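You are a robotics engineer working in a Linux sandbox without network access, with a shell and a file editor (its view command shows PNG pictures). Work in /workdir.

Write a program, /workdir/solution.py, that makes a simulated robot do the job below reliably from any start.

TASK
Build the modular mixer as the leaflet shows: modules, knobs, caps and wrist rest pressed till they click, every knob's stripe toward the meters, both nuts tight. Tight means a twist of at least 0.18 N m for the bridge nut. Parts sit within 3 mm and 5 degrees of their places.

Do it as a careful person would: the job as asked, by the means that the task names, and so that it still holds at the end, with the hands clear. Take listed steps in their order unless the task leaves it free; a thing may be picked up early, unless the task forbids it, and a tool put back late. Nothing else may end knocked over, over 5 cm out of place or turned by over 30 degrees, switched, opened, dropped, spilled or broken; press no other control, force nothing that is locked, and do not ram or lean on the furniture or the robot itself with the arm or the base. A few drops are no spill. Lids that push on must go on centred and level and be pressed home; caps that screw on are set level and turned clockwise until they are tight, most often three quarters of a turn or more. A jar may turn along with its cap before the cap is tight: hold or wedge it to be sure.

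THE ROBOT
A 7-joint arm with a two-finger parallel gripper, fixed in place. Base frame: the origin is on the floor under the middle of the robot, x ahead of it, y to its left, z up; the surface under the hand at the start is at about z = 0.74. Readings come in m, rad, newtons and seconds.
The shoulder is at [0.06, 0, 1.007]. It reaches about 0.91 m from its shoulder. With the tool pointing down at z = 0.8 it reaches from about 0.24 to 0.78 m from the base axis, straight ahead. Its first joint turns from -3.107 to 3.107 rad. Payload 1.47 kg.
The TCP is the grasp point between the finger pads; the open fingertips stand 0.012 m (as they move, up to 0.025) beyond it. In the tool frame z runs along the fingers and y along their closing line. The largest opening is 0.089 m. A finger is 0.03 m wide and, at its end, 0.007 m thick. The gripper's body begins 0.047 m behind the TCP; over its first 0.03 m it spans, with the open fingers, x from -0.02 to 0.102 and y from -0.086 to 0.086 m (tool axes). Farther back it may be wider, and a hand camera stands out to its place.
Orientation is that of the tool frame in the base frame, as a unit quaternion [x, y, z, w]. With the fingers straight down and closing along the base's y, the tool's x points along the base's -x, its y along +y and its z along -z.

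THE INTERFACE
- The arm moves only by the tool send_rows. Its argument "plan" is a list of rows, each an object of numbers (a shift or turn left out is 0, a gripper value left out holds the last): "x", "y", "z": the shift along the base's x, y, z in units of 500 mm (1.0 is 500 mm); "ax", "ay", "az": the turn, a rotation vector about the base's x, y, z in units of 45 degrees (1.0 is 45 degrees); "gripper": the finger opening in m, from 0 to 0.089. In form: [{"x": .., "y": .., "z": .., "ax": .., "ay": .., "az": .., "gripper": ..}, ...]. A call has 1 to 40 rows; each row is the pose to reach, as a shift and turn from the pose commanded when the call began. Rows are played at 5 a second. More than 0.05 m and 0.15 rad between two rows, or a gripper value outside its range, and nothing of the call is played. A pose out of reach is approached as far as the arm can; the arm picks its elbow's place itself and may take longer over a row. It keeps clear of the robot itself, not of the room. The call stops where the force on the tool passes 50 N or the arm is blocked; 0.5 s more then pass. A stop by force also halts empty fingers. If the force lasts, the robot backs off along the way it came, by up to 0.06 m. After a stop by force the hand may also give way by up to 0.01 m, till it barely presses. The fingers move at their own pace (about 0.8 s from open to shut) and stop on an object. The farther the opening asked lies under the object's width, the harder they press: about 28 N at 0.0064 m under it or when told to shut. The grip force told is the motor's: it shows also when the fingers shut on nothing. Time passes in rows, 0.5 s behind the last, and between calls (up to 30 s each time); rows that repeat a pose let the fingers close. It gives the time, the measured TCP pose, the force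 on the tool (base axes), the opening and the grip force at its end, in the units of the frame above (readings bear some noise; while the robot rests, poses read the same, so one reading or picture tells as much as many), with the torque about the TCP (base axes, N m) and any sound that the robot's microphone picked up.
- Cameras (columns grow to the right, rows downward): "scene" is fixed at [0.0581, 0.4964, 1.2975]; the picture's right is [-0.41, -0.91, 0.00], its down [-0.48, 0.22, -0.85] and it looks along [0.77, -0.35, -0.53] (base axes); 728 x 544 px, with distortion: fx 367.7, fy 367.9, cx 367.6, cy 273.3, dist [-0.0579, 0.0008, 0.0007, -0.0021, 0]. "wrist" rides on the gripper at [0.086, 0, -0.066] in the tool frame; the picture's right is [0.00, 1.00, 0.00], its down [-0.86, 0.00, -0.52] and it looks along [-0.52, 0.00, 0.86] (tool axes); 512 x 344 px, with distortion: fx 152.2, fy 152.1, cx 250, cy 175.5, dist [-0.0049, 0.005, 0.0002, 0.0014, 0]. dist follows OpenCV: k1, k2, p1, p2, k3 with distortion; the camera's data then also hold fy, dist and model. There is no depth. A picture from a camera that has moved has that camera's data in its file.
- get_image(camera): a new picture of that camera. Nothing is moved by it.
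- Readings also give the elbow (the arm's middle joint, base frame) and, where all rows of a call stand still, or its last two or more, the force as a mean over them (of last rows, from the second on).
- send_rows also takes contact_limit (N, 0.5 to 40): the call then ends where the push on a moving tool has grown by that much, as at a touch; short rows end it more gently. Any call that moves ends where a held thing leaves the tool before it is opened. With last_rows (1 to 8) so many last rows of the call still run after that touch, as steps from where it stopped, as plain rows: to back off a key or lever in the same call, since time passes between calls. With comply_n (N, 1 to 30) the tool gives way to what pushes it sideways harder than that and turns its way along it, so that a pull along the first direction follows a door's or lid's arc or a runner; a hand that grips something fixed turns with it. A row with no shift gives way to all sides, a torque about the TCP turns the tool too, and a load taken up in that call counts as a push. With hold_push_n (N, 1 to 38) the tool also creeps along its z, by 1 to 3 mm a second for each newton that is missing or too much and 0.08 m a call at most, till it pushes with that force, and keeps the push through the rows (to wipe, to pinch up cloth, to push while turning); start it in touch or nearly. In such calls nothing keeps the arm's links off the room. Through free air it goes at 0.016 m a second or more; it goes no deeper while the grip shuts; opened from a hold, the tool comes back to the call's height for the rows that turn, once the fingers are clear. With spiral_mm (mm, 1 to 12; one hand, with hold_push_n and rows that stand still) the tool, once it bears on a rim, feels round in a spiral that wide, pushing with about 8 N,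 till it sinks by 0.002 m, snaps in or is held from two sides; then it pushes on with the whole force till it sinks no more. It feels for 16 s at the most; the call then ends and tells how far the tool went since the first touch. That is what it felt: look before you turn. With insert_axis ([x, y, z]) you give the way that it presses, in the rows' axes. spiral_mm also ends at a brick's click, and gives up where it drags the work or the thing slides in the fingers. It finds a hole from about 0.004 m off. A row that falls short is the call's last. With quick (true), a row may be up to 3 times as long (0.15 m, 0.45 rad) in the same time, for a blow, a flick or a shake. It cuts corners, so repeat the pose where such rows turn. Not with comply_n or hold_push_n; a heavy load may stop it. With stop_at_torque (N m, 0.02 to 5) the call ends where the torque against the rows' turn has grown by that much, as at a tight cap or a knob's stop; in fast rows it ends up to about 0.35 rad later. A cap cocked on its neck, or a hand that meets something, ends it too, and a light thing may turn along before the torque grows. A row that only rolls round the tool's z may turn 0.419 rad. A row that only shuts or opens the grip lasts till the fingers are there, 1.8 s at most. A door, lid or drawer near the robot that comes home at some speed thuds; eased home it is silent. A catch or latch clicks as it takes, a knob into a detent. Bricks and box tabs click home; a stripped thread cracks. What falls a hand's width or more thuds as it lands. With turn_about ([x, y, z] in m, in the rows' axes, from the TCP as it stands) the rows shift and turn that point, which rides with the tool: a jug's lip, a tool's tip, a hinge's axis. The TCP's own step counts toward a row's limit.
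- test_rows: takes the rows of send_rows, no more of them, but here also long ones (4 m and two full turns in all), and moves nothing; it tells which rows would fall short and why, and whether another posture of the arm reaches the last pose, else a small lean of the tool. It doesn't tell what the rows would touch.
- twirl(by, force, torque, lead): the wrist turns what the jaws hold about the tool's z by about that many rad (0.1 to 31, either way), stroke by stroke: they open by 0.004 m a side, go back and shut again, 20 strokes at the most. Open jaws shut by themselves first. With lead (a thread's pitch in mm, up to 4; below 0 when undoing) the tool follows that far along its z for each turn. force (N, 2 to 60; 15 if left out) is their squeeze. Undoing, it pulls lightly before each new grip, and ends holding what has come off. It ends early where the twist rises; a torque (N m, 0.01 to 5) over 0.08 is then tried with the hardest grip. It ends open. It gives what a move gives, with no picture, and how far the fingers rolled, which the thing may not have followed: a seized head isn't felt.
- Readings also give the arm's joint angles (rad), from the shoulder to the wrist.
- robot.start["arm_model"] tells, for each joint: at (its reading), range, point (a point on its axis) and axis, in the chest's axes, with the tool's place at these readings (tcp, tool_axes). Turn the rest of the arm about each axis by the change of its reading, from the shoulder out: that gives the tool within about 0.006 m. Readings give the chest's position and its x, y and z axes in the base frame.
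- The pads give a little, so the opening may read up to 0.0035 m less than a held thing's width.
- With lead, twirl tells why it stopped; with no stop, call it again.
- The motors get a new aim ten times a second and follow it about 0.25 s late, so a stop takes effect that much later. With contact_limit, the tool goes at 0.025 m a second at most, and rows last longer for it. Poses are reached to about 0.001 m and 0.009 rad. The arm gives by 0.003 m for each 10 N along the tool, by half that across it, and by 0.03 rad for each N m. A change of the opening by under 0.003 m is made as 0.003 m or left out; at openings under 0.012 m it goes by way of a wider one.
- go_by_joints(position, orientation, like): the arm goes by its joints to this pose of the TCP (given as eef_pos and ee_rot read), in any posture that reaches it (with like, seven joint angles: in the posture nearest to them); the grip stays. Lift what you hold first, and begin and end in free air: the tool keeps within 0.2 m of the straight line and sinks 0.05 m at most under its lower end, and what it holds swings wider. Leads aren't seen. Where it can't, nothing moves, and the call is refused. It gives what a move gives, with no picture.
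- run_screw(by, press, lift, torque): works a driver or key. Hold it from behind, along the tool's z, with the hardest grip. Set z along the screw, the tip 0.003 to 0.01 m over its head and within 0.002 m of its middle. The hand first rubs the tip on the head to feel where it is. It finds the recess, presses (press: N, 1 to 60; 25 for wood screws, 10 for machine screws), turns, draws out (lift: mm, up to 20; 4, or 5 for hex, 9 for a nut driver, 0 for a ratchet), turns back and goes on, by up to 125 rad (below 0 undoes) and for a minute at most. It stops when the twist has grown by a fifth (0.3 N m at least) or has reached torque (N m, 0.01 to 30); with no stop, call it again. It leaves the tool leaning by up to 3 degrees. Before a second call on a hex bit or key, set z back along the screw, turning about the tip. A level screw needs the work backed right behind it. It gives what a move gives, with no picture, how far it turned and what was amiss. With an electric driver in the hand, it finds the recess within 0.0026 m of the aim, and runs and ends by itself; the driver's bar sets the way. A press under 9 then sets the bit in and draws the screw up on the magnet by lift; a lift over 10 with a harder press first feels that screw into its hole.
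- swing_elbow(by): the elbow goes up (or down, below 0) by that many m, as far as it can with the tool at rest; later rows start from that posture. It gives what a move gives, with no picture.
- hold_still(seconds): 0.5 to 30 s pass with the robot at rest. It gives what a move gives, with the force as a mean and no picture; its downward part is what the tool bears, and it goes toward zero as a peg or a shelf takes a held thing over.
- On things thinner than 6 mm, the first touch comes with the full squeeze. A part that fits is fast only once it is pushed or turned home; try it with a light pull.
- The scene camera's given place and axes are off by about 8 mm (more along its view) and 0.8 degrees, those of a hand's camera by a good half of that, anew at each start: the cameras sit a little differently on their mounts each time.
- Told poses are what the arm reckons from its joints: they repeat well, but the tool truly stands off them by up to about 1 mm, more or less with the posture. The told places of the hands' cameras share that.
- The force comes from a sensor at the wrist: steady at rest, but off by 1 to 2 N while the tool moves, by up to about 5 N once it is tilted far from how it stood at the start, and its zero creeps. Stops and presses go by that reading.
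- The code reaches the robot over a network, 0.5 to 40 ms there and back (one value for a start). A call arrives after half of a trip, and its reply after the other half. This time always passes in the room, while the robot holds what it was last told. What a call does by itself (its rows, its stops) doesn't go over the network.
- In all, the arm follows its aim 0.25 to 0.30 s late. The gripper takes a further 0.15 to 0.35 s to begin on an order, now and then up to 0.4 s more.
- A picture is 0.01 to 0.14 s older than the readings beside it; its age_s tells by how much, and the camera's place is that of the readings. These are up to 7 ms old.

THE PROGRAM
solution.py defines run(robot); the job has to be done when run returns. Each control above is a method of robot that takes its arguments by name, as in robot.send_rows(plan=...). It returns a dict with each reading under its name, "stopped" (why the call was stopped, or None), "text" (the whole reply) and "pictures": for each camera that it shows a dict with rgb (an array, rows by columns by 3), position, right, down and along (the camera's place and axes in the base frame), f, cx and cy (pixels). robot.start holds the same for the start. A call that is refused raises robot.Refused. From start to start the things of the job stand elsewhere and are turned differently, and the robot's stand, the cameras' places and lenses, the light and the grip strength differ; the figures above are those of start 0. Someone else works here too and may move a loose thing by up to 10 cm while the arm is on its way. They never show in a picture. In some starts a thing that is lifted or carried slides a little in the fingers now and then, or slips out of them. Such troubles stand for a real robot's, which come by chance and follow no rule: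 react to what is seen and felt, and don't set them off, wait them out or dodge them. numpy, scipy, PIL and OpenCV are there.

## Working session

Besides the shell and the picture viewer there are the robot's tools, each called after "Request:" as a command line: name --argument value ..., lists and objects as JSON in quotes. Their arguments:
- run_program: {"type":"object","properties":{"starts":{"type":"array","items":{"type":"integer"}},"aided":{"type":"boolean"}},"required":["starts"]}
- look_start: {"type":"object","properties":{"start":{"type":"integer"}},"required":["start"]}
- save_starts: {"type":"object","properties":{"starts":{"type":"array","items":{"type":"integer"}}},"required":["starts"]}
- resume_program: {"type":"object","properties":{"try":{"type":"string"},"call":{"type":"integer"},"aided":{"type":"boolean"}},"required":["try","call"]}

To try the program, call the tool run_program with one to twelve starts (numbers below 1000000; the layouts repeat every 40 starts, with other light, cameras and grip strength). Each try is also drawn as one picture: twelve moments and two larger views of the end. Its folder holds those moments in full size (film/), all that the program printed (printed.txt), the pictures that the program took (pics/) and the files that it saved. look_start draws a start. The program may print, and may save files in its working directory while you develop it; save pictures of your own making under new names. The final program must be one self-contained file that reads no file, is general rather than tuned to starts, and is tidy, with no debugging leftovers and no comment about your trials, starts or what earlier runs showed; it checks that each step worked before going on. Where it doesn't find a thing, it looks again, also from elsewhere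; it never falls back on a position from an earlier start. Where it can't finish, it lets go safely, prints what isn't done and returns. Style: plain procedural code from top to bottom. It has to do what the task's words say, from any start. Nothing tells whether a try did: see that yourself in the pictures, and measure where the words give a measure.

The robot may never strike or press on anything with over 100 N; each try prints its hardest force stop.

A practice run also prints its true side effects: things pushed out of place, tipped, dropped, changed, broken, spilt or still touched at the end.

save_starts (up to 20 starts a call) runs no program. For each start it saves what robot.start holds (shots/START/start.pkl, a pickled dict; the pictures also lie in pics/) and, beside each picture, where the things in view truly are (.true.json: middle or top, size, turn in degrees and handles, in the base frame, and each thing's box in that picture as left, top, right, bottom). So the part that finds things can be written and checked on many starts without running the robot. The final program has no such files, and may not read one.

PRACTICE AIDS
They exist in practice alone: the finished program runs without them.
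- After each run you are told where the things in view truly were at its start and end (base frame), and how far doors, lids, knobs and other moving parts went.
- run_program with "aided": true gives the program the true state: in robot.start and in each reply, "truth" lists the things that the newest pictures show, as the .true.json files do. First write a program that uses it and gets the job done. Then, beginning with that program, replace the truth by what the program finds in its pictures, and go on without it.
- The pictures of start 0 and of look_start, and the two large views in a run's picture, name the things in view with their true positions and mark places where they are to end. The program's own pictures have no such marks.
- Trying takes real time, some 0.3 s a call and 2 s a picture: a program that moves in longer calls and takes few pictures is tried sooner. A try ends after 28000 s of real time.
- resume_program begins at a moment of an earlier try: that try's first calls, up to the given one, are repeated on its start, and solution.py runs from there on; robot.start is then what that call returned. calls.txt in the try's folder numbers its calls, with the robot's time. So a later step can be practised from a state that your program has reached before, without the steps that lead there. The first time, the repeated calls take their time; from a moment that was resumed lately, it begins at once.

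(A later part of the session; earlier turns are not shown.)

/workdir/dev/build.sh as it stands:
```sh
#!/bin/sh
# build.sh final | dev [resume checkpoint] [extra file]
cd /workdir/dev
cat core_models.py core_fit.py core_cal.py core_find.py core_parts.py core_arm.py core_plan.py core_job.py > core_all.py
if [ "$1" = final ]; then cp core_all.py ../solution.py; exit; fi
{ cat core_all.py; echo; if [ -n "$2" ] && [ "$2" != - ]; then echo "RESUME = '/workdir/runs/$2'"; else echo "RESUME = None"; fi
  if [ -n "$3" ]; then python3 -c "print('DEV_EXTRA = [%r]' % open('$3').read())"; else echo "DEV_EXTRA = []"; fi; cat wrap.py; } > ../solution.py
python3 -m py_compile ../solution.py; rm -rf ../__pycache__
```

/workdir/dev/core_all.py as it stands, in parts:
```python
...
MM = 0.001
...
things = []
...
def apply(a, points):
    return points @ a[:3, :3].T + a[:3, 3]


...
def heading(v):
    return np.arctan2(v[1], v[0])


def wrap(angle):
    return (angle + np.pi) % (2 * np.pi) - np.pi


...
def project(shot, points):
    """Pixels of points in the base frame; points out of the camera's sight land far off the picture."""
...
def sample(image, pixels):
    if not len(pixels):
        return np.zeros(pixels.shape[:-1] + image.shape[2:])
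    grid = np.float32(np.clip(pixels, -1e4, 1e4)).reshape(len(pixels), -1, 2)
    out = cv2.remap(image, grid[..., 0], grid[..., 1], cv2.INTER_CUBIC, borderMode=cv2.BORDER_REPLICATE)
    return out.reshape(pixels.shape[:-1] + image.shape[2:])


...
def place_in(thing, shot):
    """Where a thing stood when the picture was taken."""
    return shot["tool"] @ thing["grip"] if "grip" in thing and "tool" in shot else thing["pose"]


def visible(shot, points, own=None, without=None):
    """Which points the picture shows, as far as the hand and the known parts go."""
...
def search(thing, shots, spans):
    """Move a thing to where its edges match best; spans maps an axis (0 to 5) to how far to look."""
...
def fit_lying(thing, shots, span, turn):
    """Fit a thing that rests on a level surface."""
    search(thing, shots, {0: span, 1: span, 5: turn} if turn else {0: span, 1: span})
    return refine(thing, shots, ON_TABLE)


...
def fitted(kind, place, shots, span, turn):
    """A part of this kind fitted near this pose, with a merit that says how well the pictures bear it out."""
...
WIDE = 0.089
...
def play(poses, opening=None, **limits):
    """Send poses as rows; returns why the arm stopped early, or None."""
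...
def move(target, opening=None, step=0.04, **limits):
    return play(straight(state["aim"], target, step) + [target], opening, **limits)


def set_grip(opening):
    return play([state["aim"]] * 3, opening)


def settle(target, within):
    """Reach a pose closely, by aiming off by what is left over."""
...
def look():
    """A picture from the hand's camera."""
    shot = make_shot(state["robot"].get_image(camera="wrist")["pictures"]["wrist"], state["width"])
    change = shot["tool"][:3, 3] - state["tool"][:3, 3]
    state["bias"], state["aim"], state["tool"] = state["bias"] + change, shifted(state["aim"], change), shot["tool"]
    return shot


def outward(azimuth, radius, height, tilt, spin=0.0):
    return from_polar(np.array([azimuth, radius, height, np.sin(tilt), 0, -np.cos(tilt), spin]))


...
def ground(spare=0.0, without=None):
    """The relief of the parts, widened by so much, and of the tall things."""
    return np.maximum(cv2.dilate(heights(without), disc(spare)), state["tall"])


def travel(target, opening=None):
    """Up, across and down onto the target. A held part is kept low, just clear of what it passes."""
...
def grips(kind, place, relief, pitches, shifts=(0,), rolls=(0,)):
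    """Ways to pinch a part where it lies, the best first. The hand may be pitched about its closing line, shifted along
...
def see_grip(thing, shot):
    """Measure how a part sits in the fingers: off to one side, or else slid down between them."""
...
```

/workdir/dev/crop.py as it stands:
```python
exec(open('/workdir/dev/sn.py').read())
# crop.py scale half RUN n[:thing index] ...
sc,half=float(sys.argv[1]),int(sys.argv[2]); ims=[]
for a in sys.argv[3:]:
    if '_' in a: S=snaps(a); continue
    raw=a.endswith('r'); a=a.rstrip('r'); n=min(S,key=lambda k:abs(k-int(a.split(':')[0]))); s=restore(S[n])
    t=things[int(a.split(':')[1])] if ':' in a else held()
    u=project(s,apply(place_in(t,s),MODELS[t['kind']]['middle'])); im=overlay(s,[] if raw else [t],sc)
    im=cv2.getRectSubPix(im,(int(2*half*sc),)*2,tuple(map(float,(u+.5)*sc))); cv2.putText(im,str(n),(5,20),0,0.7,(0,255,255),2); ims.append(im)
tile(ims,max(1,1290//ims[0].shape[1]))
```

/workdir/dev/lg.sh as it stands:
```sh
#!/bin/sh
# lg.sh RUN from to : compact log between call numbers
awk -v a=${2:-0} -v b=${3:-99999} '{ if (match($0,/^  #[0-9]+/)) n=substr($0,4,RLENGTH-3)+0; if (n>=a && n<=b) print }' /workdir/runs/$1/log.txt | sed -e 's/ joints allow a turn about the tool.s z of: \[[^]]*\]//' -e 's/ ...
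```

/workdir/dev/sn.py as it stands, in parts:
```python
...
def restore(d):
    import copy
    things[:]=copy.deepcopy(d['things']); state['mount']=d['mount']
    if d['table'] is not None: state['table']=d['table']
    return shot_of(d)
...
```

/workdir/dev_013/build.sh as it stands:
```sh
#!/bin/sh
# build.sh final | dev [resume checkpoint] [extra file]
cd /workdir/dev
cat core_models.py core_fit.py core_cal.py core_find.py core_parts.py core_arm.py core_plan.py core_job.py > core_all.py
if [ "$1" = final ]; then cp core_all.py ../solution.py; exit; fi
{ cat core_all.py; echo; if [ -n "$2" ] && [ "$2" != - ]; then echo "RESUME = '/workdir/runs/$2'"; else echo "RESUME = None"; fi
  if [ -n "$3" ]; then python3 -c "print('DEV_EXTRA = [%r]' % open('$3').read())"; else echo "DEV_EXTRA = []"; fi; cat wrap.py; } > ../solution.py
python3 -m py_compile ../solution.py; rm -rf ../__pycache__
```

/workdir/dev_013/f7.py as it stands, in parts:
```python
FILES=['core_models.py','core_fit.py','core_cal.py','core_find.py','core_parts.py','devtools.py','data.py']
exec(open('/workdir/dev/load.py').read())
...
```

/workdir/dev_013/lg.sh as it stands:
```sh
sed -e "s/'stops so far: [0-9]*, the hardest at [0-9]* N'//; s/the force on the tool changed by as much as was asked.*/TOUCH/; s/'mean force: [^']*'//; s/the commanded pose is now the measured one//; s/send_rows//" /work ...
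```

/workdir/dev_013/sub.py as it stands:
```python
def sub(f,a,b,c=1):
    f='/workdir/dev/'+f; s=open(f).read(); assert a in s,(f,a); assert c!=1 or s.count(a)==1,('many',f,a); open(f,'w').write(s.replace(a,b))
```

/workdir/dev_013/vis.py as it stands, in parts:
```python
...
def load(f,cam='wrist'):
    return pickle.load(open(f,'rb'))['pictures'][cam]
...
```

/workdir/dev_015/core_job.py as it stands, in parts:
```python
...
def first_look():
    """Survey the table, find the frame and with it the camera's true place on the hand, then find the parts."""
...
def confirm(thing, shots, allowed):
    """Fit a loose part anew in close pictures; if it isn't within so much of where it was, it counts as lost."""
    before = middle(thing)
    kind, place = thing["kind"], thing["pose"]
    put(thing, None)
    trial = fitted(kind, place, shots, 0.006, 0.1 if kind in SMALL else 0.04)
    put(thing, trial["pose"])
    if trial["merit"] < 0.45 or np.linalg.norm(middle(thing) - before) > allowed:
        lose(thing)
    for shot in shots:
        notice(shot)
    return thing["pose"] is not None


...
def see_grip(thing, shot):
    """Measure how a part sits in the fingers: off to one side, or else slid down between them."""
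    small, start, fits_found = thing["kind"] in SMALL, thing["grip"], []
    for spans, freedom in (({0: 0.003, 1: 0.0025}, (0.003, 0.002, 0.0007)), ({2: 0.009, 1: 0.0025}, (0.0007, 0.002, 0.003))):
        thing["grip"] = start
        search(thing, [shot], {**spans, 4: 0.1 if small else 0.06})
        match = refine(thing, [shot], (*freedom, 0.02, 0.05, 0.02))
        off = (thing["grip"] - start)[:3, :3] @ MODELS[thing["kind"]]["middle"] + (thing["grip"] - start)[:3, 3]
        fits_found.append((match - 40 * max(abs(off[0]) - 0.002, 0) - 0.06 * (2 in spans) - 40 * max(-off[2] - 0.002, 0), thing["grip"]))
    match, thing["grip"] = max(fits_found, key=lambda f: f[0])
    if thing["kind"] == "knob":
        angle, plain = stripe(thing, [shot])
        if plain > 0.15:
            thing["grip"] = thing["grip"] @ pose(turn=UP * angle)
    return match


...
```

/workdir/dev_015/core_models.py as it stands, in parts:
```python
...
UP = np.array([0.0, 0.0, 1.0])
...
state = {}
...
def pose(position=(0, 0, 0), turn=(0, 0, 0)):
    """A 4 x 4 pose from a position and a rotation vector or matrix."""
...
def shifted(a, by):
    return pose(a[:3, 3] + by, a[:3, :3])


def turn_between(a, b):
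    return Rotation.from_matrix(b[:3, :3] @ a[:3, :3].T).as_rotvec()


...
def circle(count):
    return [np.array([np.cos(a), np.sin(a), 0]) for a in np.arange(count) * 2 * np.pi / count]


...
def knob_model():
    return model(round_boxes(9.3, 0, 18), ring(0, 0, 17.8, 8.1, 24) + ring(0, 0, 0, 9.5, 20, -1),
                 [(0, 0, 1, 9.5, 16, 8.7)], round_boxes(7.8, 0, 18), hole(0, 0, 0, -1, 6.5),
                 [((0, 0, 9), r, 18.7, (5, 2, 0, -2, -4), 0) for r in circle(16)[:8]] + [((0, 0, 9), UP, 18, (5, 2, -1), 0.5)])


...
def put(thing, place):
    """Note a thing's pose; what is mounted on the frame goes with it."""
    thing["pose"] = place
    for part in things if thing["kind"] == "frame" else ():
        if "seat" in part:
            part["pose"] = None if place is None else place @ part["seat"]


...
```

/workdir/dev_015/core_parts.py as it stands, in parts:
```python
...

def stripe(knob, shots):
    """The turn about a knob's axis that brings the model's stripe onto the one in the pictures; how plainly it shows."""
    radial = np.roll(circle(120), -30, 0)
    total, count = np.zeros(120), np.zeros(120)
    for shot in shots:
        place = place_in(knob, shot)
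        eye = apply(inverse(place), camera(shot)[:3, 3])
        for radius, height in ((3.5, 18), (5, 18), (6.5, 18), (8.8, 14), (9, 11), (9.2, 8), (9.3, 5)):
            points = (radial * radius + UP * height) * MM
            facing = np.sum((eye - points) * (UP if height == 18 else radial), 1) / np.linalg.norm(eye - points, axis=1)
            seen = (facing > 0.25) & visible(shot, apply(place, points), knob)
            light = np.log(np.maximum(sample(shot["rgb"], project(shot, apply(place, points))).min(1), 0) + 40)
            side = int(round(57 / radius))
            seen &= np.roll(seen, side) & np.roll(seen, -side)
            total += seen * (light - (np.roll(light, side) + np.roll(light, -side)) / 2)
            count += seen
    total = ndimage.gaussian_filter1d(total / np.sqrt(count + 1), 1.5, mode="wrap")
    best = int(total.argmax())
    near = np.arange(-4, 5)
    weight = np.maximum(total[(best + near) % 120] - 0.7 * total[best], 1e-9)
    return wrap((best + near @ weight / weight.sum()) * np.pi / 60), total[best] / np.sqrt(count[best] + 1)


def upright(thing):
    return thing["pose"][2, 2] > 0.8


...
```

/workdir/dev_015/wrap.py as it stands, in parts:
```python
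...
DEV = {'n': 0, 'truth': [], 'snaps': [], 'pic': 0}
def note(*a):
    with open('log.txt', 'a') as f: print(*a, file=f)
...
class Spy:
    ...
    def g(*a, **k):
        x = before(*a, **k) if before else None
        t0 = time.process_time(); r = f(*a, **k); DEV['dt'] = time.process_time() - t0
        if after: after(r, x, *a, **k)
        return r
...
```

```bash
cd /workdir; export OMP_NUM_THREADS=1; cat > dev/k5.py <<'EOF'
exec(open('/workdir/dev/sn.py').read())
C=pickle.load(open('/workdir/dev/k3.pkl','rb')); out=[]
for ty,run,n,i,yaw,ds in C:
    if ty!='grip': continue
    s=ds[-1]['shot']; T=s['tool']
    a=np.degrees(wrap(np.radians(yaw)-heading(T[:,1])))%45
    out.append((round(s['width']*1e3,2),round(a,1),run,n))
out.sort(key=lambda o:o[1])
print(len(out))
print(' '.join('%.1f:%.2f'%(a,w) for w,a,_,_ in out))
EOF
python3 dev/k5.py; ls runs | tail -40
```

```text
193
0.0:18.80 0.0:18.80 0.0:18.70 0.0:18.90 0.1:18.80 0.1:18.80 0.1:18.90 0.1:18.80 0.1:18.80 0.1:18.70 0.1:18.70 0.1:18.80 0.2:18.80 0.2:18.80 0.2:18.80 0.2:18.90 0.3:18.80 0.3:18.80 0.3:18.80 0.3:18.90 0.3:18.80 0.4:18.80 0.4:18.90 0.4:18.80 0.5:18.80 0.5:18.70 0.5:18.90 0.5:18.90 0.5:18.80 0.5:18.80 0.6:18.80 0.6:18.70 0.7:18.80 0.7:18.90 0.7:18.90 0.7:18.90 0.7:18.80 0.8:18.70 0.8:18.70 0.8:18.70 0.8:18.80 0.9:18.70 0.9:18.70 0.9:18.80 0.9:18.70 0.9:18.90 0.9:18.80 1.0:18.80 1.0:18.70 1.0:18.70 1.0:18.80 1.1:18.70 1.1:18.70 1.1:18.80 1.2:18.80 1.2:18.80 1.2:18.80 1.2:18.80 1.3:18.80 1.3:18.80 1.4:18.70 1.4:18.70 1.5:18.90 1.6:18.80 1.6:18.70 1.6:18.80 1.7:18.90 1.7:18.80 1.8:18.70 1.9:18.70 2.0:18.70 2.1:18.80 2.1:18.70 2.2:18.70 2.4:18.90 2.6:18.70 2.7:18.70 2.9:18.70 3.0:18.90 3.0:18.70 3.1:18.90 3.8:18.80 3.9:18.70 4.0:18.80 7.2:18.70 15.0:18.50 17.0:18.00 19.1:18.00 19.3:17.80 20.1:18.00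 20.2:18.00 20.3:18.00 20.7:18.00 21.2:18.30 21.2:18.10 21.3:18.00 21.3:18.00 21.3:18.00 21.4:18.00 21.5:18.20 21.5:18.00 21.5:18.00 21.8:18.10 21.8:18.00 23.1:18.10 23.5:18.00 23.6:18.10 24.0:17.90 24.1:18.00 24.3:18.10 24.5:18.10 24.5:18.10 25.0:18.10 25.4:18.00 25.4:18.10 40.5:18.90 41.9:18.80 42.7:18.90 42.9:18.80 43.2:18.80 43.4:18.90 43.4:18.90 43.5:18.80 43.6:18.70 43.6:18.90 43.7:18.80 43.8:18.70 43.8:18.70 43.8:18.70 43.8:18.80 43.8:18.80 43.9:18.80 43.9:18.80 43.9:18.70 43.9:18.90 44.0:18.70 44.0:18.80 44.0:18.80 44.1:18.80 44.1:18.80 44.1:18.80 44.2:18.70 44.2:18.80 44.2:18.80 44.2:18.80 44.2:18.70 44.2:18.70 44.2:18.80 44.3:18.90 44.4:18.80 44.4:18.70 44.4:18.70 44.4:18.80 44.5:18.70 44.5:18.70 44.5:18.80 44.5:18.70 44.5:18.80 44.6:18.80 44.6:18.70 44.6:18.70 44.6:18.70 44.6:18.80 44.6:18.80 44.7:18.90 44.7:18.90 44.7:18.90 44.7:18.80 44.7:18.80 44.8:18.80 44.8:18.70 44.8:18.70 44.8:18.70 44.8:18.80 44.8:18.80 44.8:18.80 44.8:18.80 44.9:18.70 44.9:18.70 44.9:18.80 44.9:18.80 44.9:18.80 44.9:18.80 44.9:18.80 44.9:18.80 44.9:18.80 45.0:18.70 45.0:18.70 45.0:18.80 45.0:18.90 45.0:18.70 45.0:18.80 45.0:18.70
011_start0
011_start16
011_start19
011_start35
011_start6
011_start9
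012_start0
012_start16
012_start19
012_start35
012_start63
012_start71
012_start9
012_start94
013_start16
013_start6
014_start0
014_start1
014_start19
014_start2
014_start3
014_start35
014_start4
014_start5
014_start63
014_start71
014_start9
014_start94
015_start1
015_start10
015_start11
015_start12
015_start13
015_start15
015_start17
015_start18
015_start35
015_start7
015_start71
015_start8
```

```bash
cd /workdir; export OMP_NUM_THREADS=1; cat > dev/k6.py <<'EOF'
import glob,re,sys
rows=[]
for run in sorted(glob.glob('/workdir/runs/01[45]_start*')):
    log=open(run+'/log.txt').read().split('\n'); last={}; w=0; fin={}; lined={}; cur=None; w2={}
    for l in log:
        m=re.search(r' w([0-9.]+) g(\d+)',l)
        if m: w=float(m[1]); g=int(m[2]); 
        if m and cur and g>10: w2[cur]=w
        m=re.match(r'grip @(\d+) (knob\d+)\S+ .*ERR\[.*\|([-0-9.]+)\]',l)
        if m: last[m[2]]=(int(m[1]),float(m[3]),w); cur=m[2]
        if l.startswith('ADVANCE'): cur=None
        m=re.match(r'lined True .*\|([-0-9.]+) ',l)
        if m and cur: lined[cur]=float(m[1])
        m=re.match(r'stripe @(\d+) (knob\d+)\S+ ([-0-9.]+) ERR\[.*\|([-0-9.]+)\]',l)
        if m and m[2] not in fin: fin[m[2]]=float(m[4])
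    for k in fin:
        if k in last: rows.append((last[k][2],w2.get(k),last[k][1],lined.get(k,0),fin[k],run[-11:],last[k][0]))
import numpy as np
for lo,hi in((17,18.4),(18.4,20)):
    r=[x for x in rows if lo<x[0]<hi]; d=np.array([x[4]-x[2]+x[3] for x in r]); print(lo,hi,len(r),'turn after look rms %.2f'%np.sqrt(np.mean(np.clip(d,-6,6)**2)),np.sort(np.abs(d))[-8:].round(1))
    for x in sorted(r,key=lambda x:-abs(x[4]))[:10]: print('   ',x)
EOF
python3 dev/k6.py
```

```text
17 18.4 14 turn after look rms 0.33 [0.2 0.2 0.3 0.3 0.4 0.5 0.6 0.7]
    (17.8, 17.8, 2.9, -0.3, 3.3, '015_start10', 155)
    (18.0, 18.0, 3.1, 0.0, 3.1, '015_start71', 208)
    (18.0, 18.0, 2.5, -0.2, 3.0, '015_start13', 225)
    (18.1, 18.1, -2.0, -0.3, -1.8, '015_start15', 244)
    (18.1, 18.1, -1.1, 0.2, -1.5, '015_start11', 343)
    (18.3, 18.8, 1.3, 0.0, 1.4, '/015_start1', 334)
    (18.0, 18.0, 1.1, -0.1, 1.4, '015_start18', 229)
    (18.0, 18.0, 1.1, 0.0, 1.1, '015_start17', 188)
    (18.0, 18.0, -1.4, -0.0, -0.9, '015_start17', 206)
    (18.1, 18.1, -0.6, -0.2, -0.7, '/015_start8', 252)
18.4 20 74 turn after look rms 0.43 [0.7 0.7 0.8 0.8 0.8 0.9 0.9 0.9]
    (18.8, 18.8, 4.0, 0.1, 4.3, '015_start18', 193)
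    (18.8, 18.8, 1.0, -0.5, 2.3, '015_start18', 301)
    (18.8, 18.8, 1.3, -0.3, 2.2, '015_start18', 173)
    (18.8, 18.8, -1.5, -0.0, -1.9, '/015_start8', 142)
    (18.8, 18.8, -1.1, 0.2, -1.9, '/015_start8', 216)
    (18.8, 18.8, -1.2, -0.1, -1.7, '/015_start8', 160)
    (18.8, 18.8, 1.0, -0.5, 1.5, '015_start11', 394)
    (18.8, 18.8, 0.7, -0.1, 1.3, '/015_start7', 170)
    (18.8, 18.8, -0.8, 0.1, -1.2, '015_start13', 207)
    (18.8, 18.8, 1.1, 0.0, 1.2, '/015_start7', 226)
```

```bash
cd /workdir; export OMP_NUM_THREADS=1; cat > dev/k7.py <<'EOF'
import glob,re,sys,numpy as np
rows=[]
for run in sorted(glob.glob('/workdir/runs/015_start*')):
    log=open(run+'/log.txt').read().split('\n'); w=0; tab={}
    for l in log:
        m=re.search(r' w([0-9.]+) g(\d+)',l)
        if m: w=float(m[1])
        m=re.match(r'confirm @(\d+) (knob\d+)\S+ True.*ERR\[.*\|([-0-9.]+)\] tilt 0',l)
        if m: tab[m[2]]=tab.get(m[2],[])[-1:]+[float(m[3])]
        m=re.match(r'grip @(\d+) (knob\d+)\S+ .*change \(.*\|([-0-9.]+) .*ERR\[.*\|([-0-9.]+)\]',l)
        if m and m[2] in tab:
            t=tab.pop(m[2]); prior=float(m[4])+float(m[3])
            rows.append((w,t[0],t[-1],prior,float(m[4])))
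R=np.array(rows)
for lo,hi in((17,18.4),(18.4,20)):
    r=R[(R[:,0]>lo)&(R[:,0]<hi)]; print(len(r),'rms insp,pick,prior,inhand',np.sqrt(np.mean(np.clip(r[:,1:],-8,8)**2,0)).round(2),'rot',np.sort((r[:,3]-r[:,2]).round(1))[::max(1,len(r)//14)])
EOF
python3 dev/k7.py; python3 dev/k4.py
```

```text
14 rms insp,pick,prior,inhand [1.   1.92 2.83 1.6 ] rot [-18.2  -1.2  -0.9  -0.9  -0.6  -0.4  -0.3  -0.3  -0.2  -0.2   0.1   0.2
   1.1   1.4]
74 rms insp,pick,prior,inhand [1.27 1.13 1.15 1.24] rot [-1.  -0.6 -0.5 -0.4 -0.3 -0.3 -0.2 -0.1 -0.1  0.   0.1  0.2  0.4  0.5
  0.7]
inspect 252 rms [1.69 1.35 0.86 0.86 0.86 0.87] p95 [3.9 3.  1.6 1.6 1.6 1.7] max [6.6 5.8 2.9 3.  2.9 3.1]
     015_start1 316 [6.6 5.7 2.9 0.9 2.9 0.7]
     014_start1 283 [3.7 3.5 2.8 2.4 2.8 2.4]
     015_start11 373 [-6.3 -5.8 -2.4 -0.5 -2.4 -0.4]
     015_start8 274 [-1.2 -1.7 -2.2 -2.5 -2.2 -2.6]
pick 273 rms [1.8  1.61 1.77 1.94 1.77 1.95] p95 [3.4 3.1 2.2 2.4 2.2 2.2] max [ 9.2 10.3 12.  13.8 12.  14.2]
     014_start1 412 [ -9.2 -10.3 -12.  -13.8 -12.  -14. ]
     014_start1 392 [ -6.7  -8.7 -10.2 -13.  -10.2 -13.3]
     014_start1 416 [ -6.4  -5.8  -9.2 -13.2  -9.2 -13.7]
     014_start1 420 [ -8.2  -5.3  -9.2 -13.6  -9.2 -14.1]
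grip 193 rms [1.7  1.64 1.4  1.43 1.41 1.25] p95 [3.1 3.  2.4 2.5 3.1 2.4] max [13.1 11.2  6.7  6.9  6.7  3.9]
     014_start9 707 [13.1 11.2  6.7  3.5  6.7  3.3]
     014_start94 270 [ 3.1  4.3  6.1  6.9 -0.8 -0.7]
     014_start19 352 [2.2 6.4 5.5 2.7 5.5 2.4]
     014_start35 773 [4.9 5.  4.1 3.7 2.1 0.9]
stripe 88 rms [1.77 1.43 0.78 0.61 0.78 0.61] p95 [3.4 2.7 1.4 1.1 1.4 1.1] max [4.  3.3 1.8 1.6 1.8 1.6]
     015_start7 278 [-3.2 -2.7 -1.8 -1.2 -1.8 -1.2]
     015_start71 374 [-3.8 -3.2 -1.7 -0.7 -1.7 -0.7]
     015_start18 336 [-1.2 -1.5 -1.6 -1.6 -1.6 -1.6]
     015_start10 284 [-2.8 -2.2 -1.5 -1.1 -1.5 -1.1]
```

```bash
cd /workdir; export OMP_NUM_THREADS=1; cat > dev/k8.py <<'EOF'
exec(open('/workdir/dev/sn.py').read())
def stripe_slant(knob, shots, prior=1.0, y0=1.5, y1=7.1, mode=0):
    across, along = np.arange(-3.25, 3.3, 0.25), np.arange(y0, y1, 0.5)
    points = np.array([[(x, y, 18) for x in across] for y in along]) * MM
    rows, moment, inertia = np.c_[np.ones(len(along)), -along], 0.0, 1e-6
    for shot in shots:
        at = apply(place_in(knob, shot), points)
        light = sample(shot["rgb"], project(shot, at))
        light = light.min(2) if mode==0 else light[...,:2].min(2) if mode==1 else light.mean(2) if mode==2 else light[...,1]
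        light = light - np.linspace(light[:, :2].mean(1), light[:, -2:].mean(1), len(across), axis=1)
        ridge = np.maximum(light - 0.4 * light.max(1, keepdims=True), 0) + 1e-9
        offsets, step = ridge @ across / ridge.sum(1), None
        weight = seen = (visible(shot, at[:, len(across) // 2], knob) & (light.max(1) > 10)) / 0.2 ** 2
        for _ in range(3):
            normal = rows.T @ (rows * weight[:, None]) + np.diag([prior ** -2.0, 1e-3])
            step = np.linalg.solve(normal, rows.T @ (weight * offsets))
            weight = seen / (1 + ((offsets - rows @ step) / 0.2) ** 2)
        sure = 1 / np.linalg.inv(normal)[1, 1]
        moment, inertia = moment + sure * step[1], inertia + sure
    return moment / inertia
C=pickle.load(open('/workdir/dev/k3.pkl','rb')); R={}
for ty,run,n,i,yaw,ds in C:
    shots=[restore(d) for d in ds]; t=things[i]; s=shots[-1]
    if ty=='grip':
        fit_lying(things[0],[s],0.003,0.01); see_grip(t,s); tr=t
    else:
        p=t['pose']; t['pose']=None; tr=fitted('knob',p,shots,0.001 if ty=='stripe' else 0.006,0); tr['colour']=t['colour']
    e0=wrap(heading(place_in(tr,s)[:,0])-np.radians(yaw)); out=[e0]
    for kw in ({},{'mode':1},{'mode':2},{'mode':3},{'mode':1,'y0':0.5},{'mode':1,'y0':1,'y1':7.6},{'mode':1,'y0':1,'y1':6.6}):
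        out.append(e0+stripe_slant(tr,shots,**kw))
    R.setdefault(ty,[]).append((np.degrees(out),run,n,i,s['width']))
for ty,v in R.items():
    E=np.array([a[0] for a in v]); print(ty,len(E),'rms',np.sqrt(np.mean(np.clip(E,-6,6)**2,0)).round(2),'p95',np.percentile(abs(E),95,0).round(1),'max',abs(E).max(0).round(1))
E=np.array([a[0] for a in R['grip'] if a[4]<0.0184]); print('flats',np.sqrt(np.mean(np.clip(E,-6,6)**2,0)).round(2),abs(E).max(0).round(1))
EOF
python3 dev/k8.py; python3 dev/crop.py 8 20 014_start1 412:5r 392:5r >/dev/null; grep -E "confirm @(392|412)" runs/014_start1/log.txt
```

```text
inspect 252 rms [1.67 0.86 0.86 0.94 0.89 0.75 0.76 0.83] p95 [3.9 1.6 1.6 1.8 1.7 1.4 1.4 1.7] max [6.6 3.  3.  3.5 3.3 2.1 2.5 2.7]
pick 273 rms [1.66 1.37 1.37 1.43 1.41 1.32 1.3  1.38] p95 [3.4 2.2 2.2 2.4 2.3 1.9 1.8 2.4] max [ 9.2 14.1 13.8 14.6 13.8 10.8 12.4 12.4]
grip 193 rms [1.42 1.25 1.26 1.33 1.29 1.13 1.13 1.23] p95 [3.1 2.2 2.4 2.5 2.4 2.4 2.2 2.4] max [13.1  4.   3.8  4.7  4.9  3.3  3.5  3.6]
stripe 88 rms [1.77 0.6  0.61 0.63 0.62 0.56 0.56 0.61] p95 [3.4 1.1 1.1 1.1 1.2 1.  1.1 1.1] max [4.  1.6 1.6 1.8 1.6 1.2 1.2 1.8]
flats [1.84 1.47 1.55 1.6  1.59 1.4  1.34 1.62] [8.8 3.3 3.3 3.5 3.2 2.6 2.6 3.4]
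confirm @392 knob6.red True 0.89 (424.4 -77.1 740.0|-55.7 -0.0 -0.0) moved 0.7 ERR[-1.6 0.9 -0.0|-6.7] tilt 0 push
confirm @412 knob6.red True 0.92 (424.5 -77.2 740.0|-58.2 -0.0 0.0) moved 0.1 ERR[-1.5 0.8 0.0|-9.2] tilt 0 push
```

```bash
cd /workdir; export OMP_NUM_THREADS=1; cat > /tmp/ed.py <<'EOF'
exec(open('/workdir/dev/sub.py').read())
sub('core_models.py','''[((0, 0, 9), r, 18.7, (5, 2, 0, -2, -4), 0) for r in circle(16)[:8]] + [((0, 0, 9), UP, 18, (5, 2, -1), 0.5)])''',
'''[((0, 0, 9), r, *((18, (5, 2, 0, -2, -4), 0) if i % 2 else (18.7, (5, 2, 0, -2, -4), 0.45)))
                  for i, r in enumerate(circle(16)[:8])] + [((0, 0, 9), UP, 18, (5, 2, -1), 0.5)])''')
sub('core_parts.py','''def stripe(knob, shots):
''','''def stripe_slant(knob, shots, turn):
    """What is left of the stripe's turn beyond this one, from a line through its middle on the knob's top."""
    across, along = np.arange(-3.25, 3.3, 0.25), np.arange(0.5, 7.6, 0.5)
    points = apply(pose(turn=UP * turn), np.array([[(x, y, 18) for x in across] for y in along]) * MM)
    rows, moment, inertia = np.c_[np.ones(len(along)), -along], 0.0, 1e-6
    for shot in shots:
        at = apply(place_in(knob, shot), points)
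        light = sample(shot["rgb"], project(shot, at)).min(2)
        light = light - np.linspace(light[:, :2].mean(1), light[:, -2:].mean(1), len(across), axis=1)
        ridge = np.maximum(light - 0.4 * light.max(1, keepdims=True), 0) + 1e-9
        offsets = ridge @ across / ridge.sum(1)
        weight = seen = (visible(shot, at[:, len(across) // 2], knob) & (light.max(1) > 10)) / 0.2 ** 2
        for _ in range(3):
            spread = np.linalg.inv(rows.T @ (rows * weight[:, None]) + np.diag([1, 1e-3]))
            step = spread @ rows.T @ (weight * offsets)
            weight = seen / (1 + ((offsets - rows @ step) / 0.2) ** 2)
        moment, inertia = moment + step[1] / spread[1, 1], inertia + 1 / spread[1, 1]
    return moment / inertia


def stripe(knob, shots):
''')
sub('core_parts.py','''    return wrap((best + near @ weight / weight.sum()) * np.pi / 60), total[best] / np.sqrt(count[best] + 1)
''','''    turn = (best + near @ weight / weight.sum()) * np.pi / 60
    return wrap(turn + stripe_slant(knob, shots, turn)), total[best] / np.sqrt(count[best] + 1)


def believed(turn):
    """How much of a knob's newly measured turn to take: a small one is mostly noise."""
    return turn * (1 - 0.7 / (1 + (turn / 0.09) ** 4))
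''')
sub('core_job.py','''    put(thing, trial["pose"])
    if trial["merit"] < 0.45''','''    turn = turn_between(place, trial["pose"])[2] * (kind == "knob" and upright(trial))
    put(thing, trial["pose"] @ pose(turn=UP * (believed(turn) - turn)))
    if trial["merit"] < 0.45''')
sub('core_job.py','''thing["grip"] = thing["grip"] @ pose(turn=UP * angle)''','''thing["grip"] = thing["grip"] @ pose(turn=UP * believed(angle))''')
EOF
python3 /tmp/ed.py; ls runs/015_start18/ck*; grep -n "^stripe\|^TURN" runs/015_start18/log.txt | head; 
cat > /tmp/x_pull.py <<'EOF'
def build():
    first_look()
    travel(outward(heading(things[0]['pose'][:3,3]),0.45,0.95,0.2),WIDE)
    for i in (7,10):
        knob=things[i]; g=[g for g in grips('knob',knob['pose'],ground(),(0,)) if g['drawback']<0.1][0]
        tool=knob['pose']@g['reach']
        travel(shifted(tool,UP*0.03),0.028); settle(shifted(tool,UP*0.018),0.0005)
        move(shifted(state['aim'],-UP*0.018),step=0.005,contact_limit=6); set_grip(0.0)
        for k in range(9):
            state['aim']=shifted(state['aim'],UP*0.002); a=state['aim']; play([a]*4); state['aim']=a
            if k%2==0:
                look(); note('  truth',[(u['name'][:5],np.round(u['centre'],4).tolist(),u['tilt']) for u in DEV['truth'] if np.linalg.norm(np.array(u['centre'])-knob['pose'][:3,3])<0.02 or 'frame' in u['name']])
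        set_grip(0.028); move(shifted(state['aim'],UP*0.03))
EOF
```

```text
runs/015_start18/ck0033.z
runs/015_start18/ck0052.z
runs/015_start18/ck0071.z
runs/015_start18/ck0083.z
runs/015_start18/ck0096.z
runs/015_start18/ck0109.z
runs/015_start18/ck0128.z
runs/015_start18/ck0140.z
runs/015_start18/ck0162.z
runs/015_start18/ck0181.z
runs/015_start18/ck0201.z
runs/015_start18/ck0219.z
runs/015_start18/ck0237.z
runs/015_start18/ck0255.z
runs/015_start18/ck0272.z
runs/015_start18/ck0291.z
runs/015_start18/ck0309.z
runs/015_start18/ck0340.z
runs/015_start18/ck0362.z
runs/015_start18/ck0384.z
runs/015_start18/ck0412.z
runs/015_start18/ck0430.z
runs/015_start18/ck0452.z
runs/015_start18/ck0476.z
runs/015_start18/ck0500.z
425:stripe @313 knob5.red -4.1 ERR[-0.3 -0.5 0.2|4.3] tilt 0 push
426:stripe @313 knob12.blue -1.1 ERR[-0.3 -0.5 0.2|0.3] tilt 0 push
427:TURN knob5.red 4.1
443:stripe @328 knob5.red -2.0 ERR[-0.3 -0.5 -0.8|4.4] tilt 0 push
444:stripe @328 knob12.blue -1.0 ERR[-0.3 -0.5 0.2|0.4] tilt 0 push
449:stripe @332 knob7.red -0.1 ERR[-0.2 -0.4 0.2|2.3] tilt 0 push
450:stripe @332 knob9.blue -0.8 ERR[-0.2 -0.4 0.2|-0.7] tilt 0 push
455:stripe @336 knob8.red 1.0 ERR[1.1 0.5 0.2|-0.6] tilt 0 push
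456:stripe @336 knob11.blue -2.3 ERR[0.1 -0.5 0.2|1.4] tilt 0 push
461:stripe @340 knob6.red -1.2 ERR[0.7 0.1 0.2|2.2] tilt 0 push
```

```bash
cd /workdir; sh dev/build.sh dev 015_start18/ck0309.z /tmp/x_pull.py; echo ok
```

```text
ok
```

Request:
resume_program --try "015_start18" --call 309 --aided true

```text
start 18: the program ran to its end; ended at 703 s after 44 calls; force stops 0; side effects: none; picture: runs/016_start18/film.png
truly, at the start (base frame, m): mixer frame middle [0.538, 0.098, 0.783], turned -91.0 degrees; meter bridge middle [0.667, -0.145, 0.755], turned -69.0 degrees; microphone module middle [0.633, 0.57, 0.761], turned -167.0 degrees; guitar module middle [0.563, 0.267, 0.768], turned -88.0 degrees; line module middle [0.512, 0.589, 0.761], turned 165.0 degrees; master module middle [0.541, 0.356, 0.768], turned -85.0 degrees; push-on knob middle [0.391, -0.228, 0.749], turned -55.0 degrees; push-on knob middle [0.43, -0.14, 0.749], turned 103.0 degrees; push-on knob middle [0.426, -0.417, 0.749], turned -58.0 degrees; push-on knob middle [0.353, 0.058, 0.749], turned 61.0 degrees; push-on knob middle [0.464, -0.269, 0.749], turned 91.0 degrees; push-on knob middle [0.443, -0.33, 0.749], turned -57.0 degrees; push-on knob middle [0.557, -0.179, 0.749], turned -129.0 degrees; push-on knob middle [0.352, -0.101, 0.749], turned -90.0 degrees; fader cap middle [0.598, -0.377, 0.748], turned -63.0 degrees; fader cap middle [0.463, -0.066, 0.748], turned -71.0 degrees
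truly, at the end (base frame, m): mixer frame middle [0.538, 0.098, 0.783], turned -91.0 degrees; meter bridge middle [0.667, -0.145, 0.755], turned -69.0 degrees; microphone module middle [0.537, 0.164, 0.776], turned -92.0 degrees; guitar module middle [0.536, 0.12, 0.776], turned -92.0 degrees; line module middle [0.535, 0.076, 0.776], turned -92.0 degrees; master module middle [0.533, 0.032, 0.776], turned -92.0 degrees; push-on knob middle [0.596, 0.074, 0.795], turned -91.0 degrees; push-on knob middle [0.599, 0.163, 0.795], turned -96.0 degrees; push-on knob middle [0.598, 0.119, 0.795], turned -94.0 degrees; push-on knob middle [0.595, 0.03, 0.795], turned -94.0 degrees; push-on knob middle [0.565, 0.164, 0.795], turned -92.0 degrees; push-on knob middle [0.564, 0.12, 0.795], turned -91.0 degrees; push-on knob middle [0.562, 0.076, 0.795], turned -93.0 degrees; push-on knob middle [0.561, 0.032, 0.795], turned -92.0 degrees; fader cap middle [0.598, -0.377, 0.748], turned -63.0 degrees; fader cap middle [0.463, -0.066, 0.748], turned -71.0 degrees
Not mounted: white cap, white cap, white cap, white cap, bridge, rest, gold nut, gold nut
calls 353 lost miss
```

```bash
cd /workdir; cut -c1-230 runs/016_start18/log.txt
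```

```text
  #310 14 t652 p[442.3 80.8 950.3] F[1.0 0.4 0.4] Tz0.00 w88.8 g0 j7 0.16 j3 -0.4 joints allow a turn about the tool's z of: [3.84, -3.84]
  #311 14 t656 p[597.0 118.1 845.0] F[0.7 0.4 0.7] Tz0.00 w28.0 g0 j7 -0.30 j3 -0.4 joints allow a turn about the tool's z of: [3.84, -2.967]
  #312 3 t657 p[596.9 118.0 833.4] F[0.7 0.5 0.5] Tz0.00 w28.0 g0 j7 -0.31 j3 -0.4 joints allow a turn about the tool's z of: [3.84, -2.967]
  #313 5{'contact_limit': 6} t659 p[597.0 118.0 815.7] F[0.5 0.2 0.3] Tz0.00 w28.0 g0 j7 -0.32 j3 -0.4 joints allow a turn about the tool's z of: [3.84, -3.491]
  #314 3 t661 p[597.0 118.2 815.8] F[0.4 1.0 0.5] Tz0.01 w18.0 g28 j7 -0.32 j3 -0.4 joints allow a turn about the tool's z of: [3.84, -3.491]
  #315 4 t662 p[597.0 118.2 815.8] F[0.3 1.2 0.4] Tz0.00 w18.0 g28 j7 -0.32 j3 -0.4 joints allow a turn about the tool's z of: [3.84, -3.491]
  truth [('mixer', [0.538, 0.098, 0.783], 0), ('push-', [0.598, 0.119, 0.795], 0)]
  #317 4 t664 p[597.0 118.2 815.8] F[0.2 1.3 0.5] Tz0.00 w18.0 g28 j7 -0.32 j3 -0.4 joints allow a turn about the tool's z of: [3.84, -3.491]
  #318 4 t665 p[597.0 118.2 815.8] F[0.3 1.2 0.5] Tz0.00 w18.0 g28 j7 -0.32 j3 -0.4 joints allow a turn about the tool's z of: [3.84, -3.491]
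  truth [('mixer', [0.538, 0.098, 0.783], 0), ('push-', [0.598, 0.119, 0.795], 0)]
  #320 4 t666 p[597.0 118.2 815.8] F[0.3 1.2 0.6] Tz0.00 w18.0 g27 j7 -0.32 j3 -0.4 joints allow a turn about the tool's z of: [3.84, -3.491]
  #321 4 t668 p[597.0 118.2 815.8] F[0.2 1.2 0.5] Tz0.00 w18.0 g27 j7 -0.32 j3 -0.4 joints allow a turn about the tool's z of: [3.84, -3.491]
  truth [('mixer', [0.538, 0.098, 0.783], 0), ('push-', [0.598, 0.119, 0.795], 0)]
  #323 4 t669 p[597.0 118.2 815.8] F[0.2 1.2 0.5] Tz-0.01 w18.0 g28 j7 -0.32 j3 -0.4 joints allow a turn about the tool's z of: [3.84, -3.491]
  #324 4 t670 p[597.0 118.2 815.8] F[0.2 1.1 0.6] Tz0.00 w18.0 g28 j7 -0.32 j3 -0.4 joints allow a turn about the tool's z of: [3.84, -3.491]
  truth [('mixer', [0.538, 0.098, 0.783], 0), ('push-', [0.598, 0.119, 0.795], 0)]
  #326 4 t672 p[597.0 118.2 815.8] F[0.1 1.2 0.4] Tz-0.01 w18.0 g28 j7 -0.32 j3 -0.4 joints allow a turn about the tool's z of: [3.84, -3.491]
  #327 4 t673 p[597.0 118.2 815.8] F[0.1 1.2 0.6] Tz0.00 w18.0 g28 j7 -0.32 j3 -0.4 joints allow a turn about the tool's z of: [3.84, -3.491]
  truth [('mixer', [0.538, 0.098, 0.783], 0), ('push-', [0.598, 0.119, 0.795], 0)]
  #329 3 t675 p[597.0 118.1 815.8] F[0.5 0.3 0.4] Tz0.01 w28.0 g0 j7 -0.32 j3 -0.4 joints allow a turn about the tool's z of: [3.84, -3.491]
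  #330 2 t676 p[596.9 118.7 845.3] F[0.8 0.4 0.7] Tz0.00 w28.0 g0 j7 -0.30 j3 -0.4 joints allow a turn about the tool's z of: [3.84, -2.967]
  #331 10 t678 p[560.4 30.8 844.7] F[0.3 0.3 0.8] Tz0.01 w28.0 g0 j7 -0.44 j3 -0.5 joints allow a turn about the tool's z of: [4.014, -2.793]
  #332 3 t680 p[560.7 30.5 832.7] F[0.6 0.2 0.7] Tz0.01 w28.0 g0 j7 -0.45 j3 -0.5 joints allow a turn about the tool's z of: [4.014, -2.793]
  #333 2 t681 p[560.8 31.4 833.2] F[0.7 0.8 0.5] Tz0.01 w28.0 g0 j7 -0.44 j3 -0.5 joints allow a turn about the tool's z of: [4.014, -2.793]
  #334 2 t682 p[560.4 30.7 833.0] F[0.6 0.4 0.6] Tz0.01 w28.0 g0 j7 -0.44 j3 -0.5 joints allow a turn about the tool's z of: [4.014, -2.793]
  #335 5{'contact_limit': 6} t683 p[560.5 31.1 815.2] F[0.3 0.4 0.6] Tz0.01 w28.0 g0 j7 -0.45 j3 -0.4 joints allow a turn about the tool's z of: [4.014, -2.793]
  #336 3 t685 p[560.5 31.1 815.3] F[0.3 0.5 0.8] Tz0.00 w18.0 g28 j7 -0.45 j3 -0.4 joints allow a turn about the tool's z of: [4.014, -2.793]
  #337 4 t686 p[560.5 31.1 815.3] F[0.3 0.6 0.9] Tz0.01 w18.0 g28 j7 -0.45 j3 -0.4 joints allow a turn about the tool's z of: [4.014, -2.793]
  truth [('mixer', [0.538, 0.098, 0.783], 0), ('push-', [0.561, 0.032, 0.795], 0)]
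  #339 4 t688 p[560.5 31.1 815.3] F[0.3 0.6 0.9] Tz0.00 w18.0 g28 j7 -0.45 j3 -0.4 joints allow a turn about the tool's z of: [4.014, -2.793]
  #340 4 t689 p[560.5 31.1 815.3] F[0.3 0.8 1.0] Tz0.00 w18.0 g29 j7 -0.45 j3 -0.4 joints allow a turn about the tool's z of: [4.014, -2.793]
  truth [('mixer', [0.538, 0.098, 0.783], 0), ('push-', [0.561, 0.032, 0.795], 0)]
  #342 4 t690 p[560.5 31.1 815.3] F[0.4 0.7 1.0] Tz0.00 w18.0 g27 j7 -0.45 j3 -0.4 joints allow a turn about the tool's z of: [4.014, -2.793]
  #343 4 t692 p[560.5 31.1 815.3] F[0.3 0.7 0.9] Tz0.00 w18.0 g28 j7 -0.45 j3 -0.4 joints allow a turn about the tool's z of: [4.014, -2.793]
  truth [('mixer', [0.538, 0.098, 0.783], 0), ('push-', [0.561, 0.032, 0.795], 0)]
  #345 4 t693 p[560.5 31.1 815.3] F[0.3 0.7 0.8] Tz0.00 w18.0 g28 j7 -0.45 j3 -0.4 joints allow a turn about the tool's z of: [4.014, -2.793]
  #346 4 t694 p[560.5 31.1 815.3] F[0.3 0.7 0.9] Tz0.00 w18.0 g28 j7 -0.45 j3 -0.4 joints allow a turn about the tool's z of: [4.014, -2.793]
  truth [('mixer', [0.538, 0.098, 0.783], 0), ('push-', [0.561, 0.032, 0.795], 0)]
  #348 4 t696 p[560.5 31.1 815.3] F[0.3 0.6 0.9] Tz0.00 w18.0 g28 j7 -0.45 j3 -0.4 joints allow a turn about the tool's z of: [4.014, -2.793]
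  #349 4 t697 p[560.5 31.1 815.3] F[0.2 0.6 0.9] Tz0.00 w18.0 g28 j7 -0.45 j3 -0.4 joints allow a turn about the tool's z of: [4.014, -2.793]
  truth [('mixer', [0.538, 0.098, 0.783], 0), ('push-', [0.561, 0.032, 0.795], 0)]
  #351 3 t699 p[560.5 31.1 815.3] F[0.4 0.3 0.9] Tz0.01 w28.0 g0 j7 -0.45 j3 -0.4 joints allow a turn about the tool's z of: [4.014, -2.793]
  #352 2 t700 p[560.0 30.8 845.1] F[0.5 0.1 0.6] Tz0.00 w28.0 g0 j7 -0.42 j3 -0.5 joints allow a turn about the tool's z of: [4.014, -2.793]
  #353 14 t703 p[449.2 25.0 999.5] F[0.2 0.6 0.4] Tz-0.02 w88.8 g0 j7 0.23 j3 -0.4 joints allow a turn about the tool's z of: [3.84, -3.84]
```

```bash
cd /workdir; sed -i "s/state\['aim'\]=shifted(state\['aim'\],UP\*0.002); a=state\['aim'\]; play(\[a\]\*4); state\['aim'\]=a/take_reading(state['robot'].send_rows(plan=[{'z':0.004}]*4)); state['aim']=state['tool']/" /tmp/x_pull.py; grep send_rows /tmp/x_pull.py; sh dev/build.sh dev 015_start18/ck0309.z /tmp/x_pull.py
```

```text
            take_reading(state['robot'].send_rows(plan=[{'z':0.004}]*4)); state['aim']=state['tool']
```

Request:
resume_program --try "015_start18" --call 309 --aided true

```text
start 18: the program ran to its end; ended at 706 s after 46 calls; force stops 0; side effects: none; picture: runs/017_start18/film.png
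truly, at the start (base frame, m): mixer frame middle [0.538, 0.098, 0.783], turned -91.0 degrees; meter bridge middle [0.667, -0.145, 0.755], turned -69.0 degrees; microphone module middle [0.633, 0.57, 0.761], turned -167.0 degrees; guitar module middle [0.563, 0.267, 0.768], turned -88.0 degrees; line module middle [0.512, 0.589, 0.761], turned 165.0 degrees; master module middle [0.541, 0.356, 0.768], turned -85.0 degrees; push-on knob middle [0.391, -0.228, 0.749], turned -55.0 degrees; push-on knob middle [0.43, -0.14, 0.749], turned 103.0 degrees; push-on knob middle [0.426, -0.417, 0.749], turned -58.0 degrees; push-on knob middle [0.353, 0.058, 0.749], turned 61.0 degrees; push-on knob middle [0.464, -0.269, 0.749], turned 91.0 degrees; push-on knob middle [0.443, -0.33, 0.749], turned -57.0 degrees; push-on knob middle [0.557, -0.179, 0.749], turned -129.0 degrees; push-on knob middle [0.352, -0.101, 0.749], turned -90.0 degrees; fader cap middle [0.598, -0.377, 0.748], turned -63.0 degrees; fader cap middle [0.463, -0.066, 0.748], turned -71.0 degrees
truly, at the end (base frame, m): mixer frame middle [0.538, 0.098, 0.783], turned -91.0 degrees; meter bridge middle [0.667, -0.145, 0.755], turned -69.0 degrees; microphone module middle [0.537, 0.164, 0.776], turned -92.0 degrees; guitar module middle [0.535, 0.12, 0.782], turned -92.0 degrees; line module middle [0.535, 0.076, 0.776], turned -92.0 degrees; master module middle [0.533, 0.032, 0.79], turned -92.0 degrees; push-on knob middle [0.596, 0.074, 0.795], turned -91.0 degrees; push-on knob middle [0.599, 0.163, 0.795], turned -96.0 degrees; push-on knob middle [0.596, 0.118, 0.805], turned -94.0 degrees; push-on knob middle [0.595, 0.03, 0.811], turned -94.0 degrees; push-on knob middle [0.565, 0.164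, 0.795], turned -92.0 degrees; push-on knob middle [0.562, 0.119, 0.803], turned -91.0 degrees; push-on knob middle [0.563, 0.076, 0.795], turned -93.0 degrees; push-on knob middle [0.561, 0.031, 0.811], turned -92.0 degrees; fader cap middle [0.598, -0.377, 0.748], turned -63.0 degrees; fader cap middle [0.463, -0.066, 0.748], turned -71.0 degrees
Not mounted: white cap, white cap, white cap, white cap, bridge, rest, gold nut, gold nut
calls 355 lost miss
```

```bash
cd /workdir; sh dev/lg.sh 017_start18 313 400 170
```

```text
#313 2 t658 p[597.1 118.3 834.0] F[0.6 0.3 0.7] Tz-0.01 w28.0 g0
#314 5{cl6} t660 p[597.2 117.3 815.3] F[0.7 0.6 0.5] Tz0.01 w28.0 g0
#315 3 t662 p[597.0 118.1 815.5] F[-0.4 2.8 0.5] Tz0.00 w18.0 g28
#316 4 t663 p[597.0 118.1 815.5] F[1.7 1.7 -5.1] Tz0.00 w18.0 g28
truth [('mixer', [0.538, 0.098, 0.783], 0), ('push-', [0.598, 0.119, 0.796], 0)]
#318 4 t664 p[596.9 118.3 816.6] F[0.5 1.0 -8.3] Tz0.01 w18.0 g28
#319 4 t666 p[596.5 118.1 817.9] F[-2.0 1.2 -9.7] Tz-0.03 w18.0 g28
truth [('mixer', [0.538, 0.098, 0.783], 0), ('push-', [0.597, 0.119, 0.798], 0)]
#321 4 t667 p[596.3 118.0 819.5] F[-1.9 1.3 -9.8] Tz-0.05 w18.0 g28
#322 4 t668 p[595.8 118.1 821.2] F[-2.3 1.0 -9.9] Tz-0.07 w18.0 g28
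truth [('mixer', [0.538, 0.098, 0.783], 0), ('push-', [0.597, 0.118, 0.801], 2)]
#324 4 t670 p[595.5 117.8 822.5] F[-2.0 1.2 -10.7] Tz-0.08 w18.0 g28
#325 4 t671 p[595.5 117.8 823.5] F[-2.1 1.6 -12.8] Tz-0.09 w18.0 g28
truth [('mixer', [0.538, 0.098, 0.783], 0), ('push-', [0.596, 0.118, 0.804], 2)]
#327 4 t672 p[595.5 117.4 824.8] F[-1.6 1.8 -14.8] Tz-0.08 w18.0 g28
#328 4 t674 p[595.2 117.6 825.4] F[-1.7 1.5 -17.5] Tz-0.08 w18.0 g28
truth [('mixer', [0.538, 0.098, 0.783], 0), ('push-', [0.596, 0.118, 0.805], 3)]
#330 3 t676 p[595.2 117.7 825.6] F[0.7 0.2 0.4] Tz0.00 w28.0 g0
#331 2 t677 p[597.3 117.5 863.9] F[0.7 0.6 0.6] Tz0.01 w28.0 g0
#332 10 t680 p[560.2 30.4 845.1] F[0.4 0.3 0.8] Tz0.01 w28.0 g0
#333 3 t681 p[560.2 30.7 832.4] F[0.4 0.4 0.9] Tz0.01 w28.0 g0
#334 2 t682 p[560.5 31.2 832.7] F[0.6 0.3 0.6] Tz-0.01 w28.0 g0
#335 2 t683 p[560.7 31.2 832.8] F[0.3 0.2 0.6] Tz0.00 w28.0 g0
#336 2 t684 p[560.1 30.2 832.6] F[0.2 1.0 0.6] Tz0.00 w28.0 g0
#337 5{cl6} t685 p[560.8 30.1 814.8] F[0.4 0.4 0.9] Tz0.00 w28.0 g0
#338 3 t687 p[560.4 30.8 814.7] F[-0.7 2.7 1.1] Tz0.00 w18.0 g28
#339 4 t688 p[560.4 30.8 814.7] F[1.6 1.3 -4.7] Tz0.01 w18.0 g28
truth [('mixer', [0.538, 0.098, 0.783], 0), ('push-', [0.561, 0.032, 0.796], 0)]
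#341 4 t690 p[560.6 30.8 815.5] F[0.9 0.7 -9.4] Tz0.00 w18.0 g28
#342 4 t691 p[560.0 30.9 816.8] F[-0.4 0.7 -10.5] Tz0.00 w18.0 g28
truth [('mixer', [0.538, 0.098, 0.783], 0), ('push-', [0.561, 0.032, 0.797], 0)]
#344 4 t693 p[559.9 30.7 818.3] F[-2.1 0.9 -11.9] Tz-0.01 w18.0 g28
#345 4 t694 p[559.8 30.6 820.7] F[-2.0 1.3 -12.1] Tz-0.01 w18.0 g28
truth [('mixer', [0.538, 0.098, 0.783], 0), ('push-', [0.561, 0.031, 0.801], 1)]
#347 4 t695 p[559.6 30.7 822.1] F[-2.1 1.2 -11.7] Tz-0.01 w18.0 g29
#348 4 t697 p[559.7 30.8 824.4] F[-2.0 1.3 -11.9] Tz-0.01 w18.0 g28
truth [('mixer', [0.538, 0.098, 0.783], 0), ('push-', [0.561, 0.031, 0.805], 1)]
#350 4 t698 p[559.9 30.5 827.9] F[-2.5 1.0 -8.7] Tz-0.01 w18.0 g28
#351 4 t699 p[559.9 30.4 829.8] F[-2.9 1.4 -8.7] Tz-0.01 w18.0 g28
truth [('mixer', [0.538, 0.098, 0.783], 0)]
#353 3 t702 p[559.8 30.3 829.8] F[0.3 0.5 0.5] Tz0.00 w28.0 g0
#354 2 t703 p[560.8 30.4 863.2] F[0.2 0.3 0.7] Tz0.00 w28.0 g0
#355 14 t706 p[449.0 24.7 999.0] F[0.6 0.5 0.5] Tz0.00 w88.8 g0
```

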